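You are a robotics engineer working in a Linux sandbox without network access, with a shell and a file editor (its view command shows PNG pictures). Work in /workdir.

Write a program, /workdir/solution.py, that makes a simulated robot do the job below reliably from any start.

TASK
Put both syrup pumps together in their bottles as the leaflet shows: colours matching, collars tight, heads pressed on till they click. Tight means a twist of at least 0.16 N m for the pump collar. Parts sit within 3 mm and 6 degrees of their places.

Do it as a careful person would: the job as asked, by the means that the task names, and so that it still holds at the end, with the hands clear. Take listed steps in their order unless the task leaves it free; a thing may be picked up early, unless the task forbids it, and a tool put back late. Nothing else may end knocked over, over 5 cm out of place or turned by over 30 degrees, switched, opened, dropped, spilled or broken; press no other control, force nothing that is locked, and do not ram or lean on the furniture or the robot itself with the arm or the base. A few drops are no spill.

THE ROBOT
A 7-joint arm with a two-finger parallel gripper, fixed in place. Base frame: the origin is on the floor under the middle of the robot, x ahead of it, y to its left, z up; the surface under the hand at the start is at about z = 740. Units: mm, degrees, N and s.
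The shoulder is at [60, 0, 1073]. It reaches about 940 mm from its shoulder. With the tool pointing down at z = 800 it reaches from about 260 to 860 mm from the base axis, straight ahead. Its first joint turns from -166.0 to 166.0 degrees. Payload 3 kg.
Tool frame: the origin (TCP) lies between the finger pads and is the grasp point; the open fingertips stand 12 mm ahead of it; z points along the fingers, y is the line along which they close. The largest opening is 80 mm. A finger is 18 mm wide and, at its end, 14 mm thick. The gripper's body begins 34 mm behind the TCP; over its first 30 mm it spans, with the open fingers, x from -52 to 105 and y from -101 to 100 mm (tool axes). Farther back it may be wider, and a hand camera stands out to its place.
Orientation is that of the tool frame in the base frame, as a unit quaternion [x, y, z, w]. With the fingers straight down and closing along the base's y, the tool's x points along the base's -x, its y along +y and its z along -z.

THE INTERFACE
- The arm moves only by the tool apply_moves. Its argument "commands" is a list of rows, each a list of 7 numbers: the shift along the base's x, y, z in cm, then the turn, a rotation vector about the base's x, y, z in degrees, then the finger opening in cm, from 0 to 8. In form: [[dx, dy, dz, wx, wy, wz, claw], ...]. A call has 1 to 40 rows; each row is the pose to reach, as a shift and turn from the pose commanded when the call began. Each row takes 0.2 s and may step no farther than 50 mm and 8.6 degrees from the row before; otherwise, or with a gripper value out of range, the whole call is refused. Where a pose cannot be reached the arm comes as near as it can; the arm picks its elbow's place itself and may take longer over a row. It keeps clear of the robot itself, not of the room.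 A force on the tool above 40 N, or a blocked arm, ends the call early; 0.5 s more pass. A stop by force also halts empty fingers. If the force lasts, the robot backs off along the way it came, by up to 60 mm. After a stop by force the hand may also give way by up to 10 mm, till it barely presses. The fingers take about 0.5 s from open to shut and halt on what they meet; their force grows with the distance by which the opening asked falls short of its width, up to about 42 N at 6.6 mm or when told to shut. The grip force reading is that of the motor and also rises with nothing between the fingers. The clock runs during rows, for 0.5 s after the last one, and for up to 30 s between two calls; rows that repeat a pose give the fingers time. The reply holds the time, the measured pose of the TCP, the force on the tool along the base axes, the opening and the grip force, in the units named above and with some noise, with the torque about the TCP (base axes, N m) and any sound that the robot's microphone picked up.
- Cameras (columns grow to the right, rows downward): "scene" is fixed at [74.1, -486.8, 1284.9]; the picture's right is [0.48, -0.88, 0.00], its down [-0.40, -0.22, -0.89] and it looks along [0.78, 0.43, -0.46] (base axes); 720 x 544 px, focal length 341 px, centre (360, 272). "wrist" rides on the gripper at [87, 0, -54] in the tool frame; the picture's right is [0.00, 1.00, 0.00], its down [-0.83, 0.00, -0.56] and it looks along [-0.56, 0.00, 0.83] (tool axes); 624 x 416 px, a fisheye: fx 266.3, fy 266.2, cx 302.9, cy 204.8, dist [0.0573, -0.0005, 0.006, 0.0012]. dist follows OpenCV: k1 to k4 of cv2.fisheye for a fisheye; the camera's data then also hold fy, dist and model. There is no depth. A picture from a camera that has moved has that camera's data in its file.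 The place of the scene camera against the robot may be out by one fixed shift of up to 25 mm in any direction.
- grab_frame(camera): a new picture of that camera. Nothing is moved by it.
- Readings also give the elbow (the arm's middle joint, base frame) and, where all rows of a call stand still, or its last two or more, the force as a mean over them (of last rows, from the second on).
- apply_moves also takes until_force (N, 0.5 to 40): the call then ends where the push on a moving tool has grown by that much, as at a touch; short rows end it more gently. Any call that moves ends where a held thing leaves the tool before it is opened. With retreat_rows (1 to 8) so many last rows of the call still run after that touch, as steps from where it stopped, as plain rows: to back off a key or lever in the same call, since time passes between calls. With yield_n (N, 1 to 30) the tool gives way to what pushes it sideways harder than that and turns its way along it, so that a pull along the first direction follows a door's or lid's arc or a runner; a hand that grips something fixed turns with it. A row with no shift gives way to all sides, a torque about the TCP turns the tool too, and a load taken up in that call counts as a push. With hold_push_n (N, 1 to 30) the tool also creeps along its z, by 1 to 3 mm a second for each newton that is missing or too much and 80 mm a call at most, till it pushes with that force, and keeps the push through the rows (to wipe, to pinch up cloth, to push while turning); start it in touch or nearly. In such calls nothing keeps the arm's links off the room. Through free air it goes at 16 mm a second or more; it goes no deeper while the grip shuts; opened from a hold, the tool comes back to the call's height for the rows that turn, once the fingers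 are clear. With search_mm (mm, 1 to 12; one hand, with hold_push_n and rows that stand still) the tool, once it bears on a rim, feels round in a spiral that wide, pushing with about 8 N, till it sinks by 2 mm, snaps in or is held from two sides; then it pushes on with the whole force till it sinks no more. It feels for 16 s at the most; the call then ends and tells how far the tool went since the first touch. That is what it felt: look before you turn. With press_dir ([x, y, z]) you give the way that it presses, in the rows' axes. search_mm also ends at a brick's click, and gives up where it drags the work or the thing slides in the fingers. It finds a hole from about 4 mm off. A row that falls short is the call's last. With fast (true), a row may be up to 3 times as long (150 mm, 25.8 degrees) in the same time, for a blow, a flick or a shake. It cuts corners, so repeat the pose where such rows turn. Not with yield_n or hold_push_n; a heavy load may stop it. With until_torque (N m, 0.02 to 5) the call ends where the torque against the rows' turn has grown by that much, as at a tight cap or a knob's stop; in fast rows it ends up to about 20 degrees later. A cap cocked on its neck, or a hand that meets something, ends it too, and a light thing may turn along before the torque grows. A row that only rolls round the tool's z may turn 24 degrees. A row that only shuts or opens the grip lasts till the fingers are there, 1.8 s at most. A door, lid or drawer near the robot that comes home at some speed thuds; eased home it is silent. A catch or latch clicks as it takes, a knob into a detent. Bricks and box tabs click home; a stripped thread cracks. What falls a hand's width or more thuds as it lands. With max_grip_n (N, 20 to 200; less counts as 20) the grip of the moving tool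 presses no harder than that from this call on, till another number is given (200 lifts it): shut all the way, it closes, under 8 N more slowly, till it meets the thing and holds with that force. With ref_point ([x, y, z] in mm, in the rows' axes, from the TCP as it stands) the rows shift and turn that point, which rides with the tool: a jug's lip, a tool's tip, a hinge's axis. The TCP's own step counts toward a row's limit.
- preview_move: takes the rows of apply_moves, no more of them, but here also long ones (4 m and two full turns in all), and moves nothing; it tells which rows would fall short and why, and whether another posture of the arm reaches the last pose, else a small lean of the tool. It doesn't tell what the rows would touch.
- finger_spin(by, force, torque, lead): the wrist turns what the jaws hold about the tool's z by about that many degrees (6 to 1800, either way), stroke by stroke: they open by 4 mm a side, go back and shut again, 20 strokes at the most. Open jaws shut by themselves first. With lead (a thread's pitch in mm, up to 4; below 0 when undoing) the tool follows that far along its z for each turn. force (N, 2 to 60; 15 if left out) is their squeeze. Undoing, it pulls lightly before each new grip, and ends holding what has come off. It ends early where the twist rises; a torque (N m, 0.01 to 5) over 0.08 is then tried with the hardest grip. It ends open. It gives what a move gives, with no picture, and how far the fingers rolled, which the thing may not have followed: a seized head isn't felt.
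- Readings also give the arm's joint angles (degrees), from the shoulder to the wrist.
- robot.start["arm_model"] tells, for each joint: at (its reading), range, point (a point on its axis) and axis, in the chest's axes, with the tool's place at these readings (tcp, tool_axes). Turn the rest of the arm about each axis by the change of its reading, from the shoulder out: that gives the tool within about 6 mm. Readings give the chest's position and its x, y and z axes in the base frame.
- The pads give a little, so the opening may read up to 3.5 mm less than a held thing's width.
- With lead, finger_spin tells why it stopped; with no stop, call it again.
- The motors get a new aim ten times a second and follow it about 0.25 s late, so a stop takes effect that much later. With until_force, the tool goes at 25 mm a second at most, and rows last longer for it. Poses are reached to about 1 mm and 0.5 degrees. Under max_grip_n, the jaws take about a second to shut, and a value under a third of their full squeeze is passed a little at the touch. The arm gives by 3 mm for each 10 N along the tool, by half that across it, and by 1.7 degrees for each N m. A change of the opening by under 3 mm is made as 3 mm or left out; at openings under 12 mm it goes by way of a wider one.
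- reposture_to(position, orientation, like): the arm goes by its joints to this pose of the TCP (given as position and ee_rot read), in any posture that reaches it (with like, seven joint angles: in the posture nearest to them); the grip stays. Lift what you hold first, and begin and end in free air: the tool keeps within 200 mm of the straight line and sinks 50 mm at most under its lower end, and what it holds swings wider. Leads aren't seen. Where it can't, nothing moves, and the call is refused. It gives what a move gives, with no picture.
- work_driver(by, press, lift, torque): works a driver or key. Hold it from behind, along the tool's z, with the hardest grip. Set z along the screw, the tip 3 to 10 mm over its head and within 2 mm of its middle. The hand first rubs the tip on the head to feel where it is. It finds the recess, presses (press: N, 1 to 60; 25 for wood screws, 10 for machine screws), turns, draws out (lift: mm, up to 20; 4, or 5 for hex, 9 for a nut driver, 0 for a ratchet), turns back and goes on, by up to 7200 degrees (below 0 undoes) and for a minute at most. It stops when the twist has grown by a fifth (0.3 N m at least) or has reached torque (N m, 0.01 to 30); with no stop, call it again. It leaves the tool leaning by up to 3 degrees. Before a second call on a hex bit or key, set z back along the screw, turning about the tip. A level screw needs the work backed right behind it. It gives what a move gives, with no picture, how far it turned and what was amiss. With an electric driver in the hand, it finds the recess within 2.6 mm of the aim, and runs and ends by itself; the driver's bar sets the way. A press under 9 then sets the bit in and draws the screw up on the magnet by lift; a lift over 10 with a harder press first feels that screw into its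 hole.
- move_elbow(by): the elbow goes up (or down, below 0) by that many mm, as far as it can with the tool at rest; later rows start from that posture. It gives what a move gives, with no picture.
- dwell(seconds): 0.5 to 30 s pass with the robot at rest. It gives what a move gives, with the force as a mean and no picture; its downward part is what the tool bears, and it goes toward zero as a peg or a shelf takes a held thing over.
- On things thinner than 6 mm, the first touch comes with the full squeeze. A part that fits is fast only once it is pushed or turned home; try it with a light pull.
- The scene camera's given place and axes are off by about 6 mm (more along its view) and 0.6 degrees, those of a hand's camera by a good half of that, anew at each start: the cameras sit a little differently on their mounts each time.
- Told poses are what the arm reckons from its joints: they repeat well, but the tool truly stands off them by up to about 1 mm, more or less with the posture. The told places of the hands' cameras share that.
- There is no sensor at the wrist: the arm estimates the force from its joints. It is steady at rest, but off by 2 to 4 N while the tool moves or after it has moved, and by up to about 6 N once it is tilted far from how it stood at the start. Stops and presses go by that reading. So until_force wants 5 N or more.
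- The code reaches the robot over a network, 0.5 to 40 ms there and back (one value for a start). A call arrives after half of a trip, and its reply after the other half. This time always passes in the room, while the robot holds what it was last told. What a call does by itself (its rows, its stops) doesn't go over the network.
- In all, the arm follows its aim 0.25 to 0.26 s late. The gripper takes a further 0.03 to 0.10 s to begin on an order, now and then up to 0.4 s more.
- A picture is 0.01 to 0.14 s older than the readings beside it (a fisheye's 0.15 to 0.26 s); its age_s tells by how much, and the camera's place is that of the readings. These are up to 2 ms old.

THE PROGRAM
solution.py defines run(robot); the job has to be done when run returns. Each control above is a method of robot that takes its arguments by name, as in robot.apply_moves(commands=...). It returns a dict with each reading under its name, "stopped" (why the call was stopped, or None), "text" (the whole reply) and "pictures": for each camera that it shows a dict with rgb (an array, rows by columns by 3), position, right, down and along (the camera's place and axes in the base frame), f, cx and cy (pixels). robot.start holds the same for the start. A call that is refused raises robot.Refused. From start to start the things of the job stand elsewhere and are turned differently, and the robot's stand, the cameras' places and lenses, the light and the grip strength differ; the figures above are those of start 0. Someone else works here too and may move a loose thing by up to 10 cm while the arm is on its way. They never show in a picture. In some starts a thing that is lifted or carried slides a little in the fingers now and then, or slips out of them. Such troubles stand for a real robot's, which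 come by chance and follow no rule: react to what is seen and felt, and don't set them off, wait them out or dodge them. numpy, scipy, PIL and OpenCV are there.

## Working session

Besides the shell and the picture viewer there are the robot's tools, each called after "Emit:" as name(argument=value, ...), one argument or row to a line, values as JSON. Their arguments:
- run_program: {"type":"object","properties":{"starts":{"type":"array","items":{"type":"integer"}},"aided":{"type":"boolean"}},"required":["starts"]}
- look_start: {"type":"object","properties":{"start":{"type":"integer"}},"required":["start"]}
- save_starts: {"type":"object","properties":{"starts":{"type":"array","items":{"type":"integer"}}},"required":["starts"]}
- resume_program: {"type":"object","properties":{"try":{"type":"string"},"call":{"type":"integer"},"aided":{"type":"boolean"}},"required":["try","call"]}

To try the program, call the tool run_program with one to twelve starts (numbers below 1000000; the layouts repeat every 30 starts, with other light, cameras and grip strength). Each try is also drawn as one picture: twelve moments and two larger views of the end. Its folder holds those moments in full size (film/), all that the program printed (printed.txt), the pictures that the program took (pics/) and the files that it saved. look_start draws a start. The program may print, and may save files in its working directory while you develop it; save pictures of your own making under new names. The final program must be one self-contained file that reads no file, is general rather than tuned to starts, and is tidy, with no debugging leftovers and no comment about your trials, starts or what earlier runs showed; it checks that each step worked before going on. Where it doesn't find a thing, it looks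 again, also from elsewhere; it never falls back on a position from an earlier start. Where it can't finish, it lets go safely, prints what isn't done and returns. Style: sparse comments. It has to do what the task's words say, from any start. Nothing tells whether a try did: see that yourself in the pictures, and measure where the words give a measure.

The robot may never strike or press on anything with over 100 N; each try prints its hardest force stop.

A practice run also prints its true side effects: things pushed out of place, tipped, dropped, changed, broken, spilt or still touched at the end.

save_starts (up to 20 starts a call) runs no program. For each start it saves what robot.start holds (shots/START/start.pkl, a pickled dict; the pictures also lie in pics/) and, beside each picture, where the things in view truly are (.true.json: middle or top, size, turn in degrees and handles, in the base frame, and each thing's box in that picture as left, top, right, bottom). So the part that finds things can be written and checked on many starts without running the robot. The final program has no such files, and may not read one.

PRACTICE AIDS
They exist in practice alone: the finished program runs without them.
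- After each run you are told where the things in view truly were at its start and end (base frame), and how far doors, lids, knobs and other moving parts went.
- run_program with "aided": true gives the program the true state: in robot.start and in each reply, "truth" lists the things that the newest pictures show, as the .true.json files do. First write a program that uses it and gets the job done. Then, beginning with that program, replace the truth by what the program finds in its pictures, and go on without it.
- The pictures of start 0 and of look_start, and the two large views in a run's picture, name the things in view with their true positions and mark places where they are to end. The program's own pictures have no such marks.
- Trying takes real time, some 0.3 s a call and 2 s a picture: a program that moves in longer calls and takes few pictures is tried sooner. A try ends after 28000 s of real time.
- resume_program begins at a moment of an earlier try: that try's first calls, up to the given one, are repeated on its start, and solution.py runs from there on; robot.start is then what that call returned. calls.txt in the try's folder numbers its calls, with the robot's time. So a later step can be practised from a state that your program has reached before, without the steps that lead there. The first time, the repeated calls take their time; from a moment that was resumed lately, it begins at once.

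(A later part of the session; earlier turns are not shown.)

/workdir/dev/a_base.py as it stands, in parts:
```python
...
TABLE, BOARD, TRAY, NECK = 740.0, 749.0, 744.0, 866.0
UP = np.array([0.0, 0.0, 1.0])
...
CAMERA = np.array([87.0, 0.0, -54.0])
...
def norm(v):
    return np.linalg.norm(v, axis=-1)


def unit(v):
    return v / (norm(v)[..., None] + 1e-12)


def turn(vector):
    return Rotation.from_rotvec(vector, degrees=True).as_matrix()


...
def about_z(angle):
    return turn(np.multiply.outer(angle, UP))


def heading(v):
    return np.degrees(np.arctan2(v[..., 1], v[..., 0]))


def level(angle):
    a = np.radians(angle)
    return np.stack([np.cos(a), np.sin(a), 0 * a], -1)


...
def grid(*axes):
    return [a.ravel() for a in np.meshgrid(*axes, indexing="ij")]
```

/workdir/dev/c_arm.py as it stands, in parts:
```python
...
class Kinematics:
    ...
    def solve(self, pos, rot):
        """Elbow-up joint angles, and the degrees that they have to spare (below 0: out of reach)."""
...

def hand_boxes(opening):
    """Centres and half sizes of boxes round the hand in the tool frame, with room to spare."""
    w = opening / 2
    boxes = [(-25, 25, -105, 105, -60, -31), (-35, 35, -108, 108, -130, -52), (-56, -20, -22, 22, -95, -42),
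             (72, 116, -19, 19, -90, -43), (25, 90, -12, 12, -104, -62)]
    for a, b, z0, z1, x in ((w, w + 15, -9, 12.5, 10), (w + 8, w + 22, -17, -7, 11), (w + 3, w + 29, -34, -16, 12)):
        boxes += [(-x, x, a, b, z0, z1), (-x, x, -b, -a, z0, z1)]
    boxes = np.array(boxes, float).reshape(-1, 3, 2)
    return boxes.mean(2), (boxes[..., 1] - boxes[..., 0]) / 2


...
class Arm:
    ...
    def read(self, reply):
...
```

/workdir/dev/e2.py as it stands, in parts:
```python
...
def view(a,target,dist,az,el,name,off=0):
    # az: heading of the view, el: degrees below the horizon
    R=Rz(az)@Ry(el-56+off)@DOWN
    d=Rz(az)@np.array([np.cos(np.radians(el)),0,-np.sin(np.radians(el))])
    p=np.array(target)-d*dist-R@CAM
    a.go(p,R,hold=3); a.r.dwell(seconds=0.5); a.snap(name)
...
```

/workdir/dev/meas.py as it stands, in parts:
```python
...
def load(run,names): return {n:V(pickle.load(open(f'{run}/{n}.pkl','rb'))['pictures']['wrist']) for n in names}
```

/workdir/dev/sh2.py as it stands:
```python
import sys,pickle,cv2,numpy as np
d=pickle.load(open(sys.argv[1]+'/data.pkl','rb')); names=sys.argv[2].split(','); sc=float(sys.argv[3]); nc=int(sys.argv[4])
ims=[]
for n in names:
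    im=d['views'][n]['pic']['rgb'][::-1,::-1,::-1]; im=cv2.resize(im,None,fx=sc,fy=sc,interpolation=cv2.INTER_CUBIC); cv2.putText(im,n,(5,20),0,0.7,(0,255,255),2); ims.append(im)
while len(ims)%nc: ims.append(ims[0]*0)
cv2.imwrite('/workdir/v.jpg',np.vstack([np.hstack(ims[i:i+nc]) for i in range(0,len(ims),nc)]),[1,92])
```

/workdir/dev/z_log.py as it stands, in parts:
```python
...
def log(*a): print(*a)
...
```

View /workdir/v.jpg

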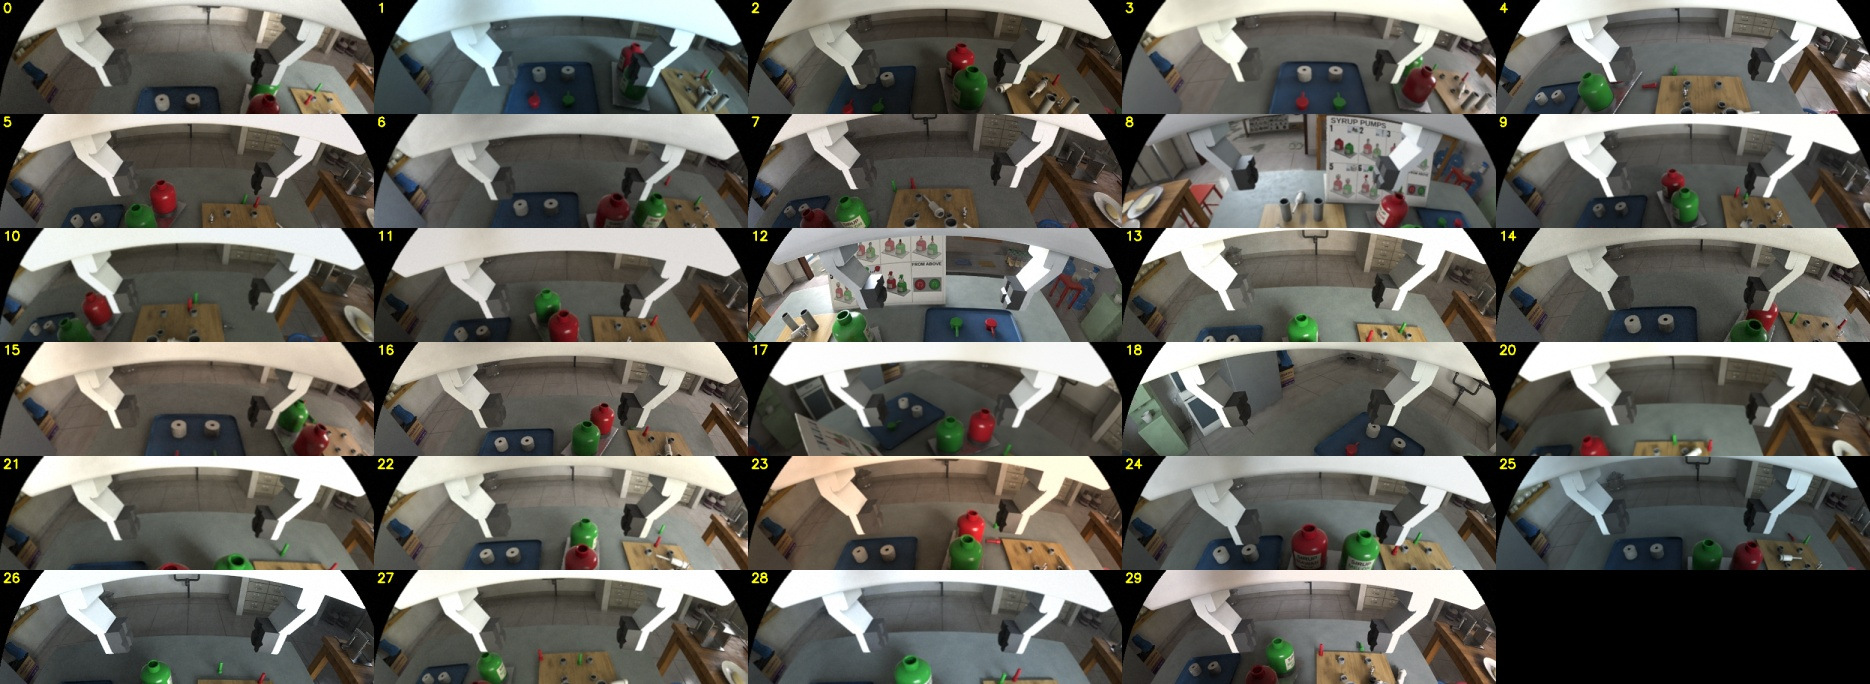

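```bash
cd /workdir && python - <<'E'
import pickle,numpy as np
from scipy.spatial.transform import Rotation as R
np.set_printoptions(precision=2,suppress=True,linewidth=200)
d=pickle.load(open('runs/010_start17/data.pkl','rb'))
for n,v in list(d['views'].items())[::2]:
    w=v['pic']; r=v['rot']; A=np.array([w['right'],w['down'],w['along']]).T
    print(n,(np.array(w['position'])-v['pos'])@r,R.from_matrix(r.T@A).as_rotvec(degrees=True),w['age_s'])
print(w['right'],w['position'],v['pos'])
print({k:v for k,v in d['start']['pictures']['scene'].items() if k!='rgb'})
E
ls runs/010_start17 runs/010_start17/pics | head -30
```

```text
o0 [ 86.52   1.68 -53.76] [-26.83 -26.83  87.09] 0.245
o2 [ 85.67   0.44 -54.44] [-26.81 -26.89  87.08] 0.246
o4 [ 85.61   1.05 -54.05] [-26.81 -26.86  87.14] 0.233
k0 [ 87.78   0.76 -53.46] [-26.91 -26.89  87.05] 0.259
k2 [ 85.09   0.06 -53.67] [-26.77 -26.73  87.03] 0.229
m0 [ 85.38   0.99 -53.95] [-26.74 -26.91  87.12] 0.247
m2 [ 86.91   1.46 -53.59] [-26.82 -26.81  87.01] 0.254
s0a [ 87.45   1.21 -53.56] [-26.88 -26.89  87.05] 0.251
s1a [ 85.25   0.27 -53.8 ] [-26.85 -26.84  87.06] 0.254
s2a [ 85.44   0.83 -53.78] [-26.79 -26.94  87.08] 0.261
t0 [ 85.29  -0.44 -53.82] [-26.92 -26.85  87.07] 0.256
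[-0.4   0.92 -0.  ] [ 675.1 -133.2  971.6] [ 744.6 -103.1  905. ]
{'position': array([ 396.5, -634.9, 1432.3]), 'right': array([0.97, 0.23, 0.  ]), 'down': array([ 0.2 , -0.84, -0.5 ]), 'along': array([-0.12,  0.49, -0.86]), 'f': 359.1, 'cx': 360.0, 'cy': 272.0, 'age_s': 0.019}
runs/010_start17:
calls.txt
data.pkl
film
film.png
pics
printed.txt
solution.py

runs/010_start17/pics:
000_scene.json
000_scene.png
000_wrist.json
000_wrist.png
003_wrist.json
003_wrist.png
006_wrist.json
006_wrist.png
008_wrist.json
008_wrist.png
010_wrist.json
010_wrist.png
013_wrist.json
013_wrist.png
015_wrist.json
015_wrist.png
018_wrist.json
018_wrist.png
020_wrist.json
020_wrist.png
```

```bash
cd /workdir && python - <<'E'
import pickle,numpy as np
from scipy.spatial.transform import Rotation as R
np.set_printoptions(precision=2,suppress=True,linewidth=200)
for s in (0,7,17):
    d=pickle.load(open(f'runs/010_start{s}/data.pkl','rb'))
    V=list(d['views'].values())
    A=np.vstack([np.hstack([v['rot'],np.eye(3)]) for v in V]); b=np.concatenate([v['pic']['position']-v['pos'] for v in V])
    x=np.linalg.lstsq(A,b,rcond=None)[0]; r=(b-A@x).reshape(-1,3); print(s,x,r.std(0))
    if s==17:
        for (n,v),e in zip(d['views'].items(),r): print(n,v['pos'].round(),e+x[3:])
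print(repr(V[0]['pic']['right'].tolist()))
E
```

```text
0 [ 86.63   0.03 -53.72   0.98   0.01  -0.  ] [0.15 0.15 0.16]
7 [ 86.59   0.03 -53.28  -0.01   1.08   0.42] [0.1  0.14 0.15]
17 [ 86.64  -0.05 -53.65   1.45   0.4    0.1 ] [0.14 0.13 0.19]
o0 [ 181. -296. 1125.] [1.65 0.52 0.08]
o1 [ 329. -172. 1125.] [1.47 0.23 0.21]
o2 [ 379.   13. 1125.] [1.13 0.53 0.52]
o3 [ 669.  -28. 1095.] [1.46 0.34 0.18]
o4 [ 574. -329. 1095.] [1.52 0.33 0.11]
o5 [ 340. -541. 1095.] [1.33 0.52 0.28]
k0 [ 613. -356.  935.] [ 1.38  0.16 -0.18]
k1 [ 613. -355.  935.] [1.26 0.36 0.34]
k2 [ 613. -356.  935.] [1.49 0.43 0.03]
k3 [ 614. -354.  934.] [1.71 0.55 0.34]
m0 [ 400. -365.  921.] [ 1.65  0.28 -0.01]
m1 [ 516. -529.  921.] [ 1.7   0.5  -0.08]
m2 [ 328. -642.  921.] [1.5  0.3  0.02]
m3 [ 218. -473.  921.] [1.37 0.22 0.15]
s0a [ 228. -522.  834.] [ 1.38  0.57 -0.1 ]
s0b [ 230. -520.  835.] [ 1.4   0.58 -0.03]
s1a [ 377. -432.  834.] [1.39 0.32 0.17]
s1b [ 376. -433.  834.] [1.46 0.51 0.33]
s2a [ 314. -594.  847.] [ 1.43  0.42 -0.17]
s2b [ 307. -578.  847.] [ 1.36  0.54 -0.1 ]
t0 [ 745. -103.  905.] [ 1.41  0.18 -0.04]
[0.9244, 0.3814, 0.0018]
```

```bash
cd /workdir
cat > dev/ft.py <<'E'
import pickle,cv2,numpy as np,sys
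def residue(rgb,k):
    g=np.log(cv2.GaussianBlur(rgb.astype('f4').mean(2),(0,0),0.7)+25)
    K=cv2.getStructuringElement(cv2.MORPH_ELLIPSE,(k,k))
    return cv2.morphologyEx(g,cv2.MORPH_CLOSE,K)-cv2.morphologyEx(g,cv2.MORPH_OPEN,K)
rows=[]
for s in (0,7,17):
    d=pickle.load(open(f'runs/010_start{s}/data.pkl','rb')); row=[]
    for n,k in(('m0',5),('s0a',7),('s1b',7)):
        rgb=d['views'][n]['pic']['rgb']; r=residue(rgb,k)
        row.append(np.clip(r*500,0,255).astype('u1')[::-1,::-1])
    rows.append(np.hstack(row))
cv2.imwrite('v.jpg',np.vstack(rows))
E
python dev/ft.py
```

```text
(no output)
```

View /workdir/v.jpg

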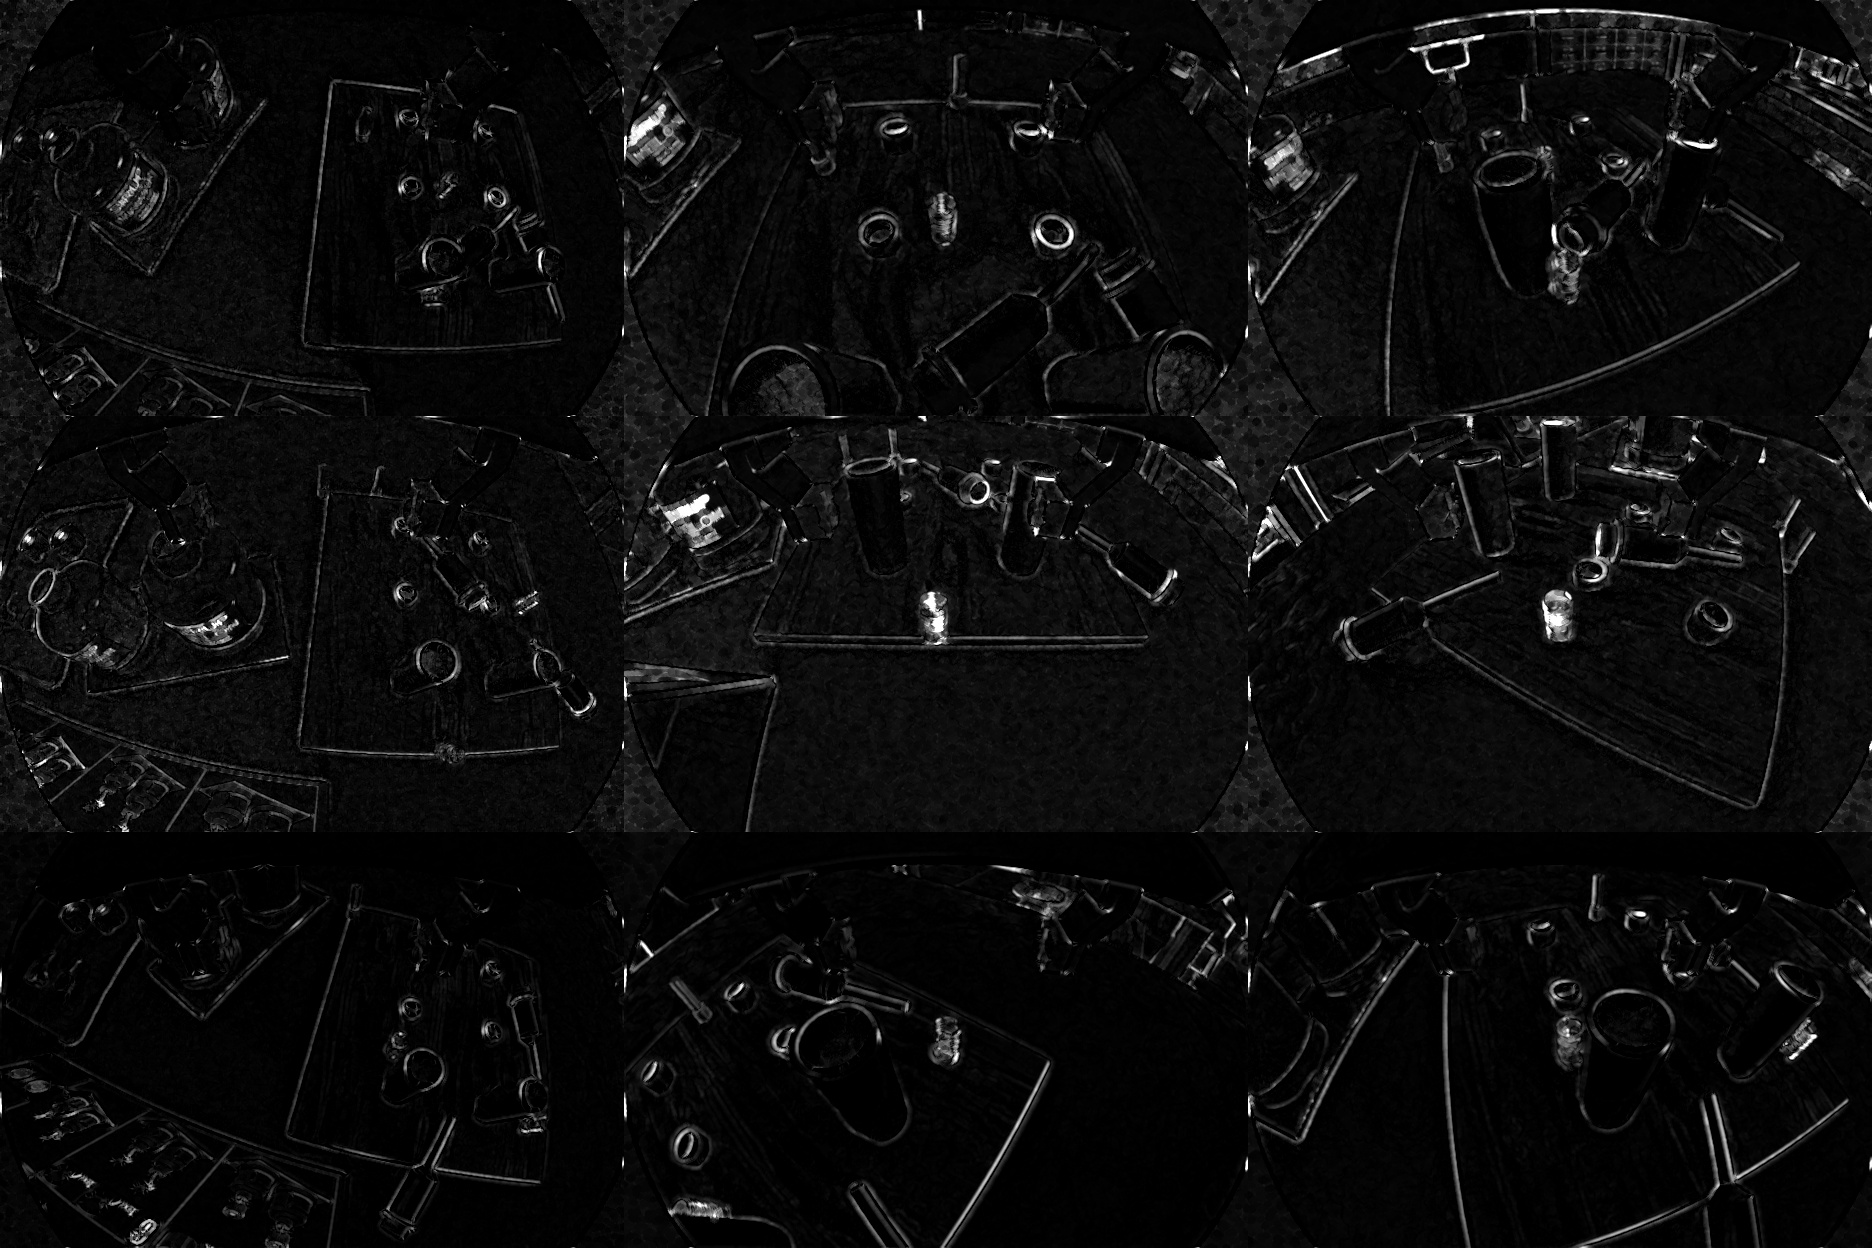

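```bash
cd /workdir && cat > dev/ft.py <<'E'
import pickle,cv2,numpy as np,sys
def el(k): return cv2.getStructuringElement(cv2.MORPH_ELLIPSE,(k,k))
def residue(rgb,k):
    g=np.log(cv2.GaussianBlur(rgb.astype('f4'),(0,0),0.7)+25)
    r=(cv2.morphologyEx(g,cv2.MORPH_CLOSE,el(k))-cv2.morphologyEx(g,cv2.MORPH_OPEN,el(k))).mean(2)
    r=cv2.morphologyEx(cv2.morphologyEx(r,cv2.MORPH_CLOSE,el(3)),cv2.MORPH_OPEN,el(7))
    return r
rows=[]
for s in (0,7,17):
    d=pickle.load(open(f'runs/010_start{s}/data.pkl','rb')); row=[]
    for n,k in(('m0',9),('m1',9),('s1b',9)):
        rgb=d['views'][n]['pic']['rgb']; r=residue(rgb,k)
        row.append(np.clip(r*600,0,255).astype('u1')[::-1,::-1])
    rows.append(np.hstack(row))
cv2.imwrite('v.jpg',np.vstack(rows))
E
python dev/ft.py
```

```text
(no output)
```

View /workdir/v.jpg

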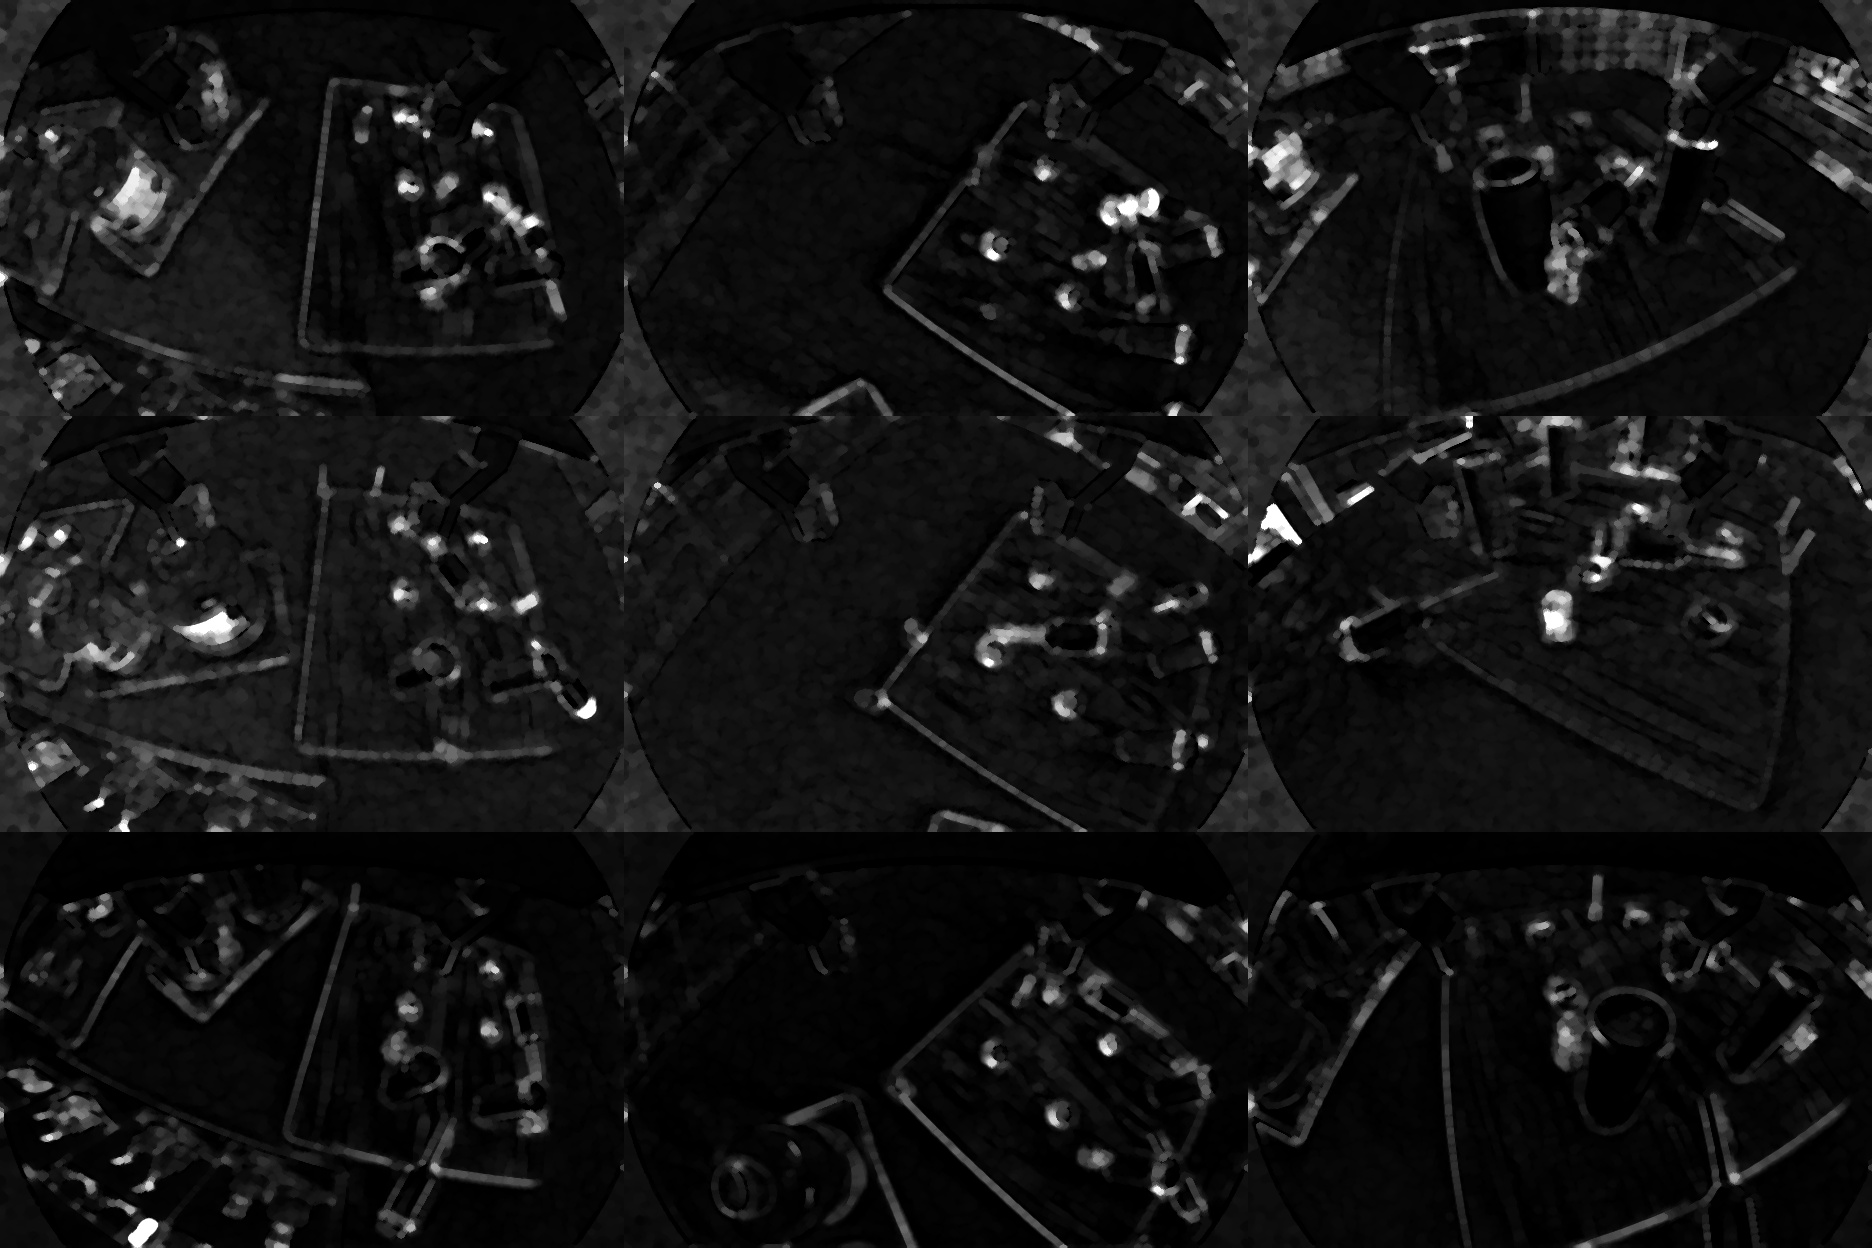

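```bash
cd /workdir && cp -r dev dev_old && sed -i 's/^CAMERA = .*/CAMERA = np.array([86.6, 0.0, -53.6])/' dev/a_base.py && cat > dev/b_things.py <<'E'
# ---------------------------------------------------------------- things

class Shape:
    """A stack of cylinders (radius, bottom, top); sides and rims (radius, height) show as edges."""

    def __init__(self, sides, rims, fill=()):
        self.sides, self.rims = sides, rims
        self.solid = np.array([*sides, *fill], float)
        self.radius, self.low, self.high = self.solid[:, 0].max(), self.solid[:, 1].min(), self.solid[:, 2].max()
        step = 4 if self.radius < 25 else 9
        rings = [(r, h) for r, a, b in self.solid for h in np.linspace(a, b, int((b - a) / step) + 2)]
        rings += [(r, self.high) for r in np.arange(1, self.solid[self.solid[:, 2].argmax(), 0], step)]
        self.skin = np.vstack([r * level(np.linspace(0, 360, int(6.3 * r / step) + 2)[1:]) + h * UP for r, h in rings])

    def blocks(self, eye, points, margin, beyond=1.0):
        """Which sight lines meet the shape; they end at the points, or that many times as far."""
        radius, low, high = self.solid.T
        (x, y, z), (dx, dy, dz) = (np.moveaxis(v[..., None], -2, 0) for v in (eye, points - eye + 1e-9))
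        a, b = (low - margin - z) / dz, (high + margin - z) / dz
        first, last = np.maximum(np.minimum(a, b), 0), np.minimum(np.maximum(a, b), beyond)
        t = np.clip(-(x * dx + y * dy) / (dx * dx + dy * dy), first, last)
        return ((first < last) & (np.hypot(x + t * dx, y + t * dy) < radius + margin)).any(-1)

    def contour(self, eyes, step):
        """Per eye: edge points, their normals, which of them show, and which lie on the outline."""
        eyes = eyes[:, None]
        r, h, a = np.array([(r, h, a) for r, h in self.rims
                            for a in np.linspace(0, 360, int(6.3 * r / step) + 3)[1:]]).T
        rim = r[:, None] * level(a) + h[:, None] * UP + 0 * eyes
        r, h, sign = np.array([(r, h, sign) for r, low, high in self.sides for sign in (-1, 1)
                               for h in np.linspace(low + 1, high - 1, int((high - low) / step) + 1)]).T
        cosine = r / np.maximum(norm(eyes[..., :2]), 1e-6)
        outward = level(heading(eyes) + sign * np.degrees(np.arccos(np.minimum(cosine, 1))))
        points = np.hstack([rim, r[:, None] * outward + h[:, None] * UP])
        normals = np.hstack([unit(np.cross(level(a + 90), rim - eyes)), outward])
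        ahead, behind = (self.blocks(eyes, points + side * normals, 0, 9) for side in (0.9, -0.9))
        shown = ~self.blocks(eyes, points, -0.25)
        shown[:, len(a):] &= cosine < 1
        return points, np.where(ahead[..., None], -normals, normals), shown, shown & (ahead != behind)


SHAPES = {
    "barrel": Shape([(3.5, -108, -54), (11.8, -45, 0), (11.8, 3, 14)],
                    [(3.5, -108), (16, 0), (16, 3), (11.8, 14), (9.3, 14)], [(16, 0, 3), (7.5, -51, -45)]),
    "spring": Shape([(7.7, 0, 30)], [(7.7, 0), (7.7, 30)]),
    "plunger": Shape([(8.2, 0, 14), (5.5, 14, 49.5)], [(8.2, 0), (8.2, 14), (5.5, 49.5)]),
    "collar": Shape([(21.5, 0, 33)], [(21.5, 0), (21.5, 33), (6.2, 33)]),
    "head": Shape([(13, 0, 13), (17, 13, 24)], [(13, 0), (17, 13), (17, 24)]),
    "bottle": Shape([(44.3, -112, -48), (17, -21, 0)], [(17, 0), (13, 0)], [(40, -48, -36), (30, -36, -27)]),
    "tube": Shape([(15.5, 0, 75)], [(15.5, 0), (15.5, 75), (12, 75)]),
    "cup": Shape([(11.5, 0, 12)], [(11.5, 0), (11.5, 12), (8.3, 12)]),
    "socket": Shape([(11.8, 0, 17)], [(11.8, 0), (11.8, 17), (8.7, 17)]),
}
SPOUT = np.array([(20, 0, 18), (26, 0, 18), (32, 0, 17.5), (38, 0, 16), (43, 0, 12)], float)


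class Thing:
    """A part with its pose; its z is its axis, and a head's spout points along its x."""

    def __init__(self, kind, pos, rot=None, colour=None):
        self.kind, self.colour, self.shape = kind, colour, SHAPES[kind]
        self.pos = np.array(pos, float)
        self.rot = np.eye(3) if rot is None else np.array(rot, float)

    def __str__(self):
        return f"{self.colour} {self.kind}" if self.colour else self.kind

    @property
    def axis(self):
        return self.rot[:, 2]

    @property
    def middle(self):
        return self.at((self.shape.low + self.shape.high) / 2)

    def at(self, height):
        return self.pos + np.multiply.outer(height, self.axis)

    def moved(self, pos=None, rot=None):
        return Thing(self.kind, self.pos if pos is None else pos, self.rot if rot is None else rot, self.colour)

    def carried(self, shift, rot, pivot=0.0):
        """The thing turned about a pivot and then shifted."""
        return self.moved(rot @ (self.pos - pivot) + pivot + shift, rot @ self.rot)

    def skin(self):
        points = self.shape.skin
        if self.kind == "head":
            points = np.concatenate([points] + [SPOUT + d for d in 4 * np.vstack([np.eye(3), -np.eye(3)])])
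        return points @ self.rot.T + self.pos

    def blocks(self, eye, points, margin, beyond=1.0):
        eye, points = (eye - self.pos) @ self.rot, (points - self.pos) @ self.rot
        hit = self.shape.blocks(eye, points, margin, beyond)
        if self.kind == "head":
            sight = unit(points - eye)
            hit |= (norm(np.cross(sight[..., None, :], SPOUT - eye)) < 5 + margin).any(-1)
        return hit


class Slab:
    """A flat rectangle on the table."""

    def __init__(self, centre, yaw, size, top):
        self.centre, self.yaw, self.top = np.array([centre[0], centre[1], 0.0]), yaw, top
        self.half = np.array(size) / 2

    def outside(self, points):
        return (np.abs(((points - self.centre) @ about_z(self.yaw))[..., :2]) - self.half).max(-1)

    def at(self, x, y, z):
        return np.stack(np.broadcast_arrays(x, y, z), -1) @ about_z(self.yaw).T + self.centre

    def rim(self, step):
        corners = self.half * [(1, 1), (-1, 1), (-1, -1), (1, -1), (1, 1)]
        x, y = np.concatenate([np.linspace(a, b, int(norm(b - a) / step) + 1)
                               for a, b in zip(corners, corners[1:])]).T
        return self.at(x, y, self.top)


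def holders(board):
    """The tubes and sockets that are fixed on the drying board."""
    return [Thing(kind, board.at(x, y, BOARD)) for kind, x in (("tube", 80), ("cup", -5), ("socket", -90))
            for y in (-50, 50)]


def leaflet_skin(slab):
    """Points on the easel; the slab's x points the way that the leaflet faces."""
    t, y = grid(np.linspace(0, 1, 28), np.linspace(-214, 214, 36))
    face = slab.at(100 - 196 * t, y, TABLE + 270 * t)
    x, y, z = grid(np.linspace(-100, 100, 12), [-214, -110, 0, 110, 214], np.linspace(0, 270, 16))
    under = z < (100 - x) * 270 / 196
    return np.concatenate([face, slab.at(x[under], y[under], TABLE + z[under])])


E
cat > dev/d_view.py <<'E'
# ---------------------------------------------------------------- pictures

def disc(size):
    return cv2.getStructuringElement(cv2.MORPH_ELLIPSE, (size, size))


def ramp(x, low, high):
    return np.clip((x - low) / (high - low), 0, 1)


def cue_of(thing):
    """The map in which a thing stands out."""
    return thing.colour or {"spring": "wire"}.get(thing.kind, "pale")


class View:
    """A picture of the hand camera. All views share the mount's error and the white balance."""

    def __init__(self, reply, mount, gains):
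        self.lens, self.mount, self.gains = reply["pictures"]["wrist"], mount, gains
        self.rgb = self.lens["rgb"]
        self.axes = np.array([self.lens["right"], self.lens["down"], self.lens["along"]]).T
        self.pos, self.rot = np.array(reply["position"]), Rotation.from_quat(reply["ee_rot"]).as_matrix()
        self.width, self.maps = reply["width"], {}

    @property
    def eye(self):
        return self.pos + self.rot @ (CAMERA + self.mount[:3])

    def bend(self, angle):
        k, t = self.lens["dist"], angle * angle
        return angle * (1 + t * (k[0] + t * (k[1] + t * (k[2] + t * k[3]))))

    def project(self, points):
        x, y, z = np.moveaxis((points - self.eye) @ (self.axes @ turn(self.mount[3:])), -1, 0)
        r = np.hypot(x, y) + 1e-9
        scale = self.bend(np.minimum(np.arctan2(r, z), 1.6)) / r
        return np.stack([self.lens["f"] * scale * x + self.lens["cx"],
                         self.lens["fy"] * scale * y + self.lens["cy"]], -1)

    def rays(self):
        """The sight line of every second pixel."""
        v, u = np.mgrid[0.5:self.rgb.shape[0]:2, 0.5:self.rgb.shape[1]:2]
        x, y = (u - self.lens["cx"]) / self.lens["f"], (v - self.lens["cy"]) / self.lens["fy"]
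        r, table = np.hypot(x, y) + 1e-9, np.linspace(0, 1.5, 60)
        angle = np.interp(r, self.bend(table), table)
        rays = np.stack([np.sin(angle) * x / r, np.sin(angle) * y / r, np.cos(angle)], -1)
        return rays @ (self.axes @ turn(self.mount[3:])).T

    def clear(self, things=(), leaflet=None):
        """The pixels that show neither the hand nor one of the things."""
        rays, eye = self.rays(), self.eye
        free = rays @ self.axes[:, 2] > 0.52
        centres, halves = hand_boxes(self.width, camera=False)
        start, inverse = (eye - self.pos) @ self.rot, (1 / (rays @ self.rot + 1e-9)).astype(np.float32)
        for low, high in zip(centres - halves - start, centres + halves - start):
            a, b = inverse * low.astype(np.float32), inverse * high.astype(np.float32)
            free &= np.maximum(np.minimum(a, b).max(-1), 0) >= np.maximum(a, b).min(-1)
        for thing in things:
            sight = thing.middle - eye
            near = rays @ sight > np.sqrt(max(sight @ sight - 85 ** 2, 0))
            free[near] &= ~thing.blocks(eye, eye + 100 * rays[near], 1.5 + norm(sight) / 150, 99)
        free = np.kron(free, np.ones((2, 2), np.uint8))
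        if leaflet is not None:
            edge = leaflet_edges(leaflet, 6)[0]
            cv2.fillPoly(free, [self.project(edge).astype(np.int32)], 0)
        return cv2.erode(free, disc(5), borderValue=0) > 0

    def map(self, name):
        if name not in self.maps:
            self.maps[name] = self.make_map(name).astype(np.float32)
        return self.maps[name]

    def make_map(self, name):
        if name == "open":
            return self.clear()
        rgb = cv2.GaussianBlur(self.rgb.astype(np.float32), (0, 0), 0.7)
        if name == "lab":
            return cv2.cvtColor(rgb / 255, cv2.COLOR_RGB2Lab)
        if name == "wire":
            light = np.log(rgb + 25)
            fine = cv2.morphologyEx(light, cv2.MORPH_CLOSE, disc(9)) - cv2.morphologyEx(light, cv2.MORPH_OPEN, disc(9))
            fine = cv2.morphologyEx(cv2.morphologyEx(fine.mean(2), cv2.MORPH_CLOSE, disc(3)), cv2.MORPH_OPEN, disc(7))
            return ramp(fine, 0.04, 0.3)
        r, g, b = np.moveaxis(rgb * self.gains, -1, 0)
        if name == "pale":
            return np.log(np.minimum(np.minimum(r, g), b) + 20) / 0.3
        red = ramp((r - g) / (r + g + 14), 0.22, 0.42)
        return {"red": red,
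                "green": ramp((g - np.maximum(r, b)) / (g + np.maximum(r, b) + 14), 0.08, 0.24),
                "blue": ramp((b - r) / (b + r + 14), 0.12, 0.28),
                "wood": ramp((r - b) / (r + b + 14), 0.05, 0.18) * (1 - red)}[name]

    def masked(self, name, things=(), leaflet=None):
        """A map with blanks where the hand or the things are."""
        return np.where(self.clear(things, leaflet), self.map(name), np.nan).astype(np.float32)


def pick(image, pixels):
    u, v = np.moveaxis(np.rint(pixels).astype(int), -1, 0)
    return image[np.clip(v, 0, image.shape[0] - 1), np.clip(u, 0, image.shape[1] - 1)]


def leaflet_edges(slab, spare=0):
    """Points round the leaflet's face, and the outward direction at each."""
    corners = slab.at(np.array([92, 92, -92, -92, 92]), (210 + spare) * np.array([-1, 1, 1, -1, -1]),
                      np.array([745 - spare, 745 - spare, 1003 + spare, 1003 + spare, 745 - spare]))
    points = np.vstack([np.linspace(a, b, 17)[:-1] for a, b in zip(corners, corners[1:])])
    return points, np.repeat(unit(np.roll(np.diff(corners, axis=0), 1, 0)), 16, 0)


class Match:
    """The edges in a picture that lie nearest to a thing's contour."""

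    def __init__(self, view, thing, others, reach):
        eye = view.eye
        step = max(1.5, norm(thing.middle - eye) / 110)
        local, normals, shown, outline = (a[0] for a in thing.shape.contour(((eye - thing.pos) @ thing.rot)[None], step))
        by_cue = thing.kind == "spring" or (reach > 4 and thing.colour)
        points = local @ thing.rot.T + thing.pos
        self.full = (outline if by_cue else shown).sum()
        keep = (outline if by_cue else shown) & (pick(view.map("open"), view.project(points)) > 0)
        for other in others:
            if norm(np.cross(unit(thing.middle - eye), other.middle - eye)) < 150:
                keep &= ~other.blocks(eye, points + 3 * unit(eye - points), 0.8)
        self.view, self.local, self.outline, points = view, local[keep], outline[keep], points[keep]
        self.count = len(points)
        if not self.count:
            return
        pixels = view.project(points)
        across = view.project(points + normals[keep] @ thing.rot.T) - pixels
        self.normals, window = unit(across), max(1.6, reach * np.median(norm(across)))
        s = np.arange(-int(2 * window) - 8, int(2 * window) + 9) / 2
        u, v = np.moveaxis(pixels[:, None] + s[:, None] * self.normals[:, None], -1, 0).astype(np.float32)
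        profile = cv2.remap(view.map(cue_of(thing) if by_cue else "lab"), u, v, cv2.INTER_CUBIC)
        if by_cue:
            slope = -22 * ndimage.gaussian_filter1d(profile, 4, 1, order=1) * 4
        else:
            slope = norm(ndimage.gaussian_filter1d(profile, 0.9, 1, order=1)) * 2
        peak = (slope[:, 1:-1] >= slope[:, :-2]) & (slope[:, 1:-1] > slope[:, 2:]) & (np.abs(s[1:-1]) <= window)
        worth = peak * np.sqrt(np.maximum(slope[:, 1:-1], 0)) * np.exp(-0.7 * (s[1:-1] / window) ** 2)
        k, rows = worth.argmax(1) + 1, np.arange(len(points))
        before, top, after = (slope[rows, k + d] for d in (-1, 0, 1))
        self.offset = s[k] + np.clip(0.25 * (before - after) / np.minimum(before - 2 * top + after, -1e-6), -0.25, 0.25)
        self.weight = ramp(top, 1.0, 5.0) * (worth.max(1) > 0)
        self.targets = pixels + self.offset[:, None] * self.normals
        self.scatter = max(0.5, window / 4, 1.2 * (thing.kind == "spring"))

    def miss(self, thing):
        pixels = self.view.project(self.local @ thing.rot.T + thing.pos)
        return ((pixels - self.targets) * self.normals).sum(1)


def fit(views, model, spread, others=(), reaches=(6, 4, 2.5, 1.5, 1)):
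    """Fits model(x), a list of things, to the pictures; x is expected within its spread of zero."""
    spread, x = np.array(spread, float), np.zeros(len(spread))
    for reach in reaches:
        things = model(x)
        matches = [(i, Match(view, thing, [t for t in (*things, *others) if t is not thing], reach))
                   for i, thing in enumerate(things) for view in views]
        matches = [(i, m) for i, m in matches if m.count]
        if not matches:
            break

        def miss(x):
            moved = model(x)
            return np.concatenate([m.miss(moved[i]) for i, m in matches])

        now = miss(x)
        weight, outline, scatter = (np.concatenate([getattr(m, name) * np.ones(m.count) for _, m in matches])
                                    for name in ("weight", "outline", "scatter"))
        # the last unknown is how far a bright outline bleeds
        jac = np.column_stack([(miss(x + 0.01 * step) - now) / 0.01 for step in np.diag(spread)] + [0.6 * outline])
        start, change = np.append(x / np.maximum(spread, 1e-9), 0), np.zeros(len(x) + 1)
        for _ in range(6):
            w = weight / (1 + ((now + jac @ change) / scatter) ** 2) / (5 * scatter ** 2)
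            change = -np.linalg.solve(jac.T * w @ jac + np.eye(len(change)), jac.T * w @ now + start)
        x = x + spread * change[:-1]
    return model(x)


def adjust(thing, views, shifts, turns, others=(), axes=np.eye(3), pivot=None, **options):
    """The thing's pose, free by about so many mm along the axes and degrees about them."""
    pivot = thing.middle if pivot is None else pivot
    return fit(views, lambda x: [thing.carried(axes @ x[:3], turn(axes @ x[3:]), pivot)], [*shifts, *turns],
               others, **options)[0]


def support(things, views, others=()):
    """The share of the things' contours that the pictures bear out, and the share that could show."""
    matches = [Match(view, thing, [t for t in (*things, *others) if t is not thing], 2.5)
               for thing in things for view in views]
    good = sum((m.weight * (np.abs(m.offset) < 2 * m.scatter - 0.3)).sum() for m in matches if m.count)
    count = sum(m.count for m in matches)
    return good / (count + 5), count / (sum(m.full for m in matches) + 1e-9)


E
python - <<'E'
import re
s=open('/workdir/dev/c_arm.py').read()
s=s.replace('''def hand_boxes(opening):''','''def hand_boxes(opening, camera=True):''')
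s=s.replace('''    boxes = [(-25, 25, -105, 105, -60, -31), (-35, 35, -108, 108, -130, -52), (-56, -20, -22, 22, -95, -42),
             (72, 116, -19, 19, -90, -43), (25, 90, -12, 12, -104, -62)]
''','''    boxes = [(-25, 25, -105, 105, -60, -31), (-35, 35, -108, 108, -130, -52)]
    if camera:
        boxes += [(-56, -20, -22, 22, -95, -42), (72, 116, -19, 19, -90, -43), (25, 90, -12, 12, -104, -62)]
''')
open('/workdir/dev/c_arm.py','w').write(s)
E
cat > dev/off.py <<'E'
# offline helpers
import pickle,time,sys,json
np.set_printoptions(precision=1, suppress=True, linewidth=200)
def log(*a): print(*a)
def load(run):
    d=pickle.load(open(run+'/data.pkl','rb')); mount=np.zeros(6); gains=np.ones(3)
    V={n:View(dict(pictures=dict(wrist=v['pic']),position=v['pos'],ee_rot=Rotation.from_matrix(v['rot']).as_quat(),width=v['width']),mount,gains) for n,v in d['views'].items()}
    return d,V,mount,gains
def overlay(view,things,extra=None,mask=None,crop=None,size=380,name=''):
    im=view.rgb[:,:,::-1].copy()
    if mask is not None: im[~mask]=im[~mask]*0.5+np.array([100,0,60])
    U=[]
    for t in things:
        l,n,sh,ou=(a[0] for a in t.shape.contour(((view.eye-t.pos)@t.rot)[None],2.5))
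        U.append(view.project(l[sh]@t.rot.T+t.pos))
        if t.kind=='head': U.append(view.project(SPOUT@t.rot.T+t.pos))
    if extra is not None: U.append(view.project(extra))
    M=np.array([[-1.,0,623],[0,-1,415]]); wh=(624,416)
    if crop is not None:
        c=view.project(crop[0]); h=crop[1]*266/norm(crop[0]-view.eye); sc=size/2/h
        M=np.array([[-sc,0,size/2+sc*c[0]],[0,-sc,size/2+sc*c[1]]]); wh=(size,size)
    im=cv2.warpAffine(im,M,wh,flags=cv2.INTER_CUBIC)
    for q in (np.vstack(U)@M[:,:2].T+M[:,2] if U else []):
        if abs(q).max()<2000: cv2.circle(im,(int(q[0]*16),int(q[1]*16)),12,(255,0,255),-1,cv2.LINE_AA,4)
    cv2.putText(im,name,(3,15),0,.5,(0,255,255)); return im
def sheet(ims,nc,f='/workdir/v.jpg'):
    ims=list(ims)
    while len(ims)%nc: ims.append(ims[0]*0)
    cv2.imwrite(f,np.vstack([np.hstack(ims[i:i+nc]) for i in range(0,len(ims),nc)]),[1,90])
E
cat > dev/t1.py <<'E'
ims=[]
for s in (0,7,17):
    d,V,mount,gains=load(f'runs/010_start{s}')
    st=[t for t in d['truth'] if t['name']=='syrup stand'][0]; S=np.array([*st['centre'][:2],NECK])
    K=[V['k%d'%i] for i in range(4)]
    best=None
    for sg in (1,-1):
        v=V['o4']; sc=pick(v.map('green'),v.project(S-30*UP+sg*62*level(st['yaw'])+25*level(np.arange(0,360,30.)))).mean()
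        if sc>.5: dirn=sg*level(st['yaw'])
    def model(x):
        mount[:]=x[:6]
        return [Thing('bottle',S-62*dirn+[x[6],x[7],0],colour='red'),Thing('bottle',S+62*dirn+[x[8],x[9],0],colour='green')]
    t0=time.time()
    B=fit(K,model,[5,5,5,.5,.5,.5,6,6,6,6],reaches=(14,10,7,5,4,3,2,1.5,1,1))
    print(s,mount.round(2).tolist(),B[0].pos,B[1].pos,(B[0].pos+B[1].pos)/2-S,norm(B[0].pos-B[1].pos),support(B,K),time.time()-t0)
    for v in K: v.maps.pop('open')
    lf=[t for t in d['truth'] if 'leaflet' in t['name']][0]; L=Slab(lf['centre'],lf['yaw']-90,(193,420),1005)
    ims+=[overlay(K[0],B,mask=K[0].clear()),overlay(K[2],B),overlay(V['o0'],B,leaflet_edges(L)[0])]
sheet(ims,3)
E
cat > dev/x.sh <<'E'
#!/bin/bash
cd /workdir; cat dev/a_base.py dev/b_things.py dev/c_arm.py dev/d_view.py $(ls dev/d_wfind.py 2>/dev/null) dev/e_plan.py dev/off.py dev/$1.py > /tmp/x_$1.py; n=$1; shift; OMP_NUM_THREADS=1 python /tmp/x_$n.py "$@"
E
chmod +x dev/x.sh; dev/x.sh t1
```

```text
0 [-4.96, -1.03, 1.66, -0.25, 0.15, 0.17] [590.9  80.3 866. ] [707.2  34.8 866. ] [-0.9 -0.4  0. ] 124.91579128188198 (np.float32(0.855582), np.float64(0.9999999999993046)) 1.1159825325012207
7 [4.43, -5.05, 1.16, 0.24, 0.15, 0.21] [542.7 102.3 866. ] [580.4 -19.1 866. ] [-0.5 -0.4  0. ] 127.17111693699007 (np.float32(0.82916504), np.float64(0.9999999999992948)) 0.8959853649139404
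17 [5.96, 0.08, -7.28, -0.03, -0.04, 0.02] [ 637.6 -413.6  866. ] [ 587.2 -297.9  866. ] [-0.6 -0.8  0. ] 126.17255530586863 (np.float32(0.76154405), np.float64(0.9999999999992679)) 0.8656563758850098
```

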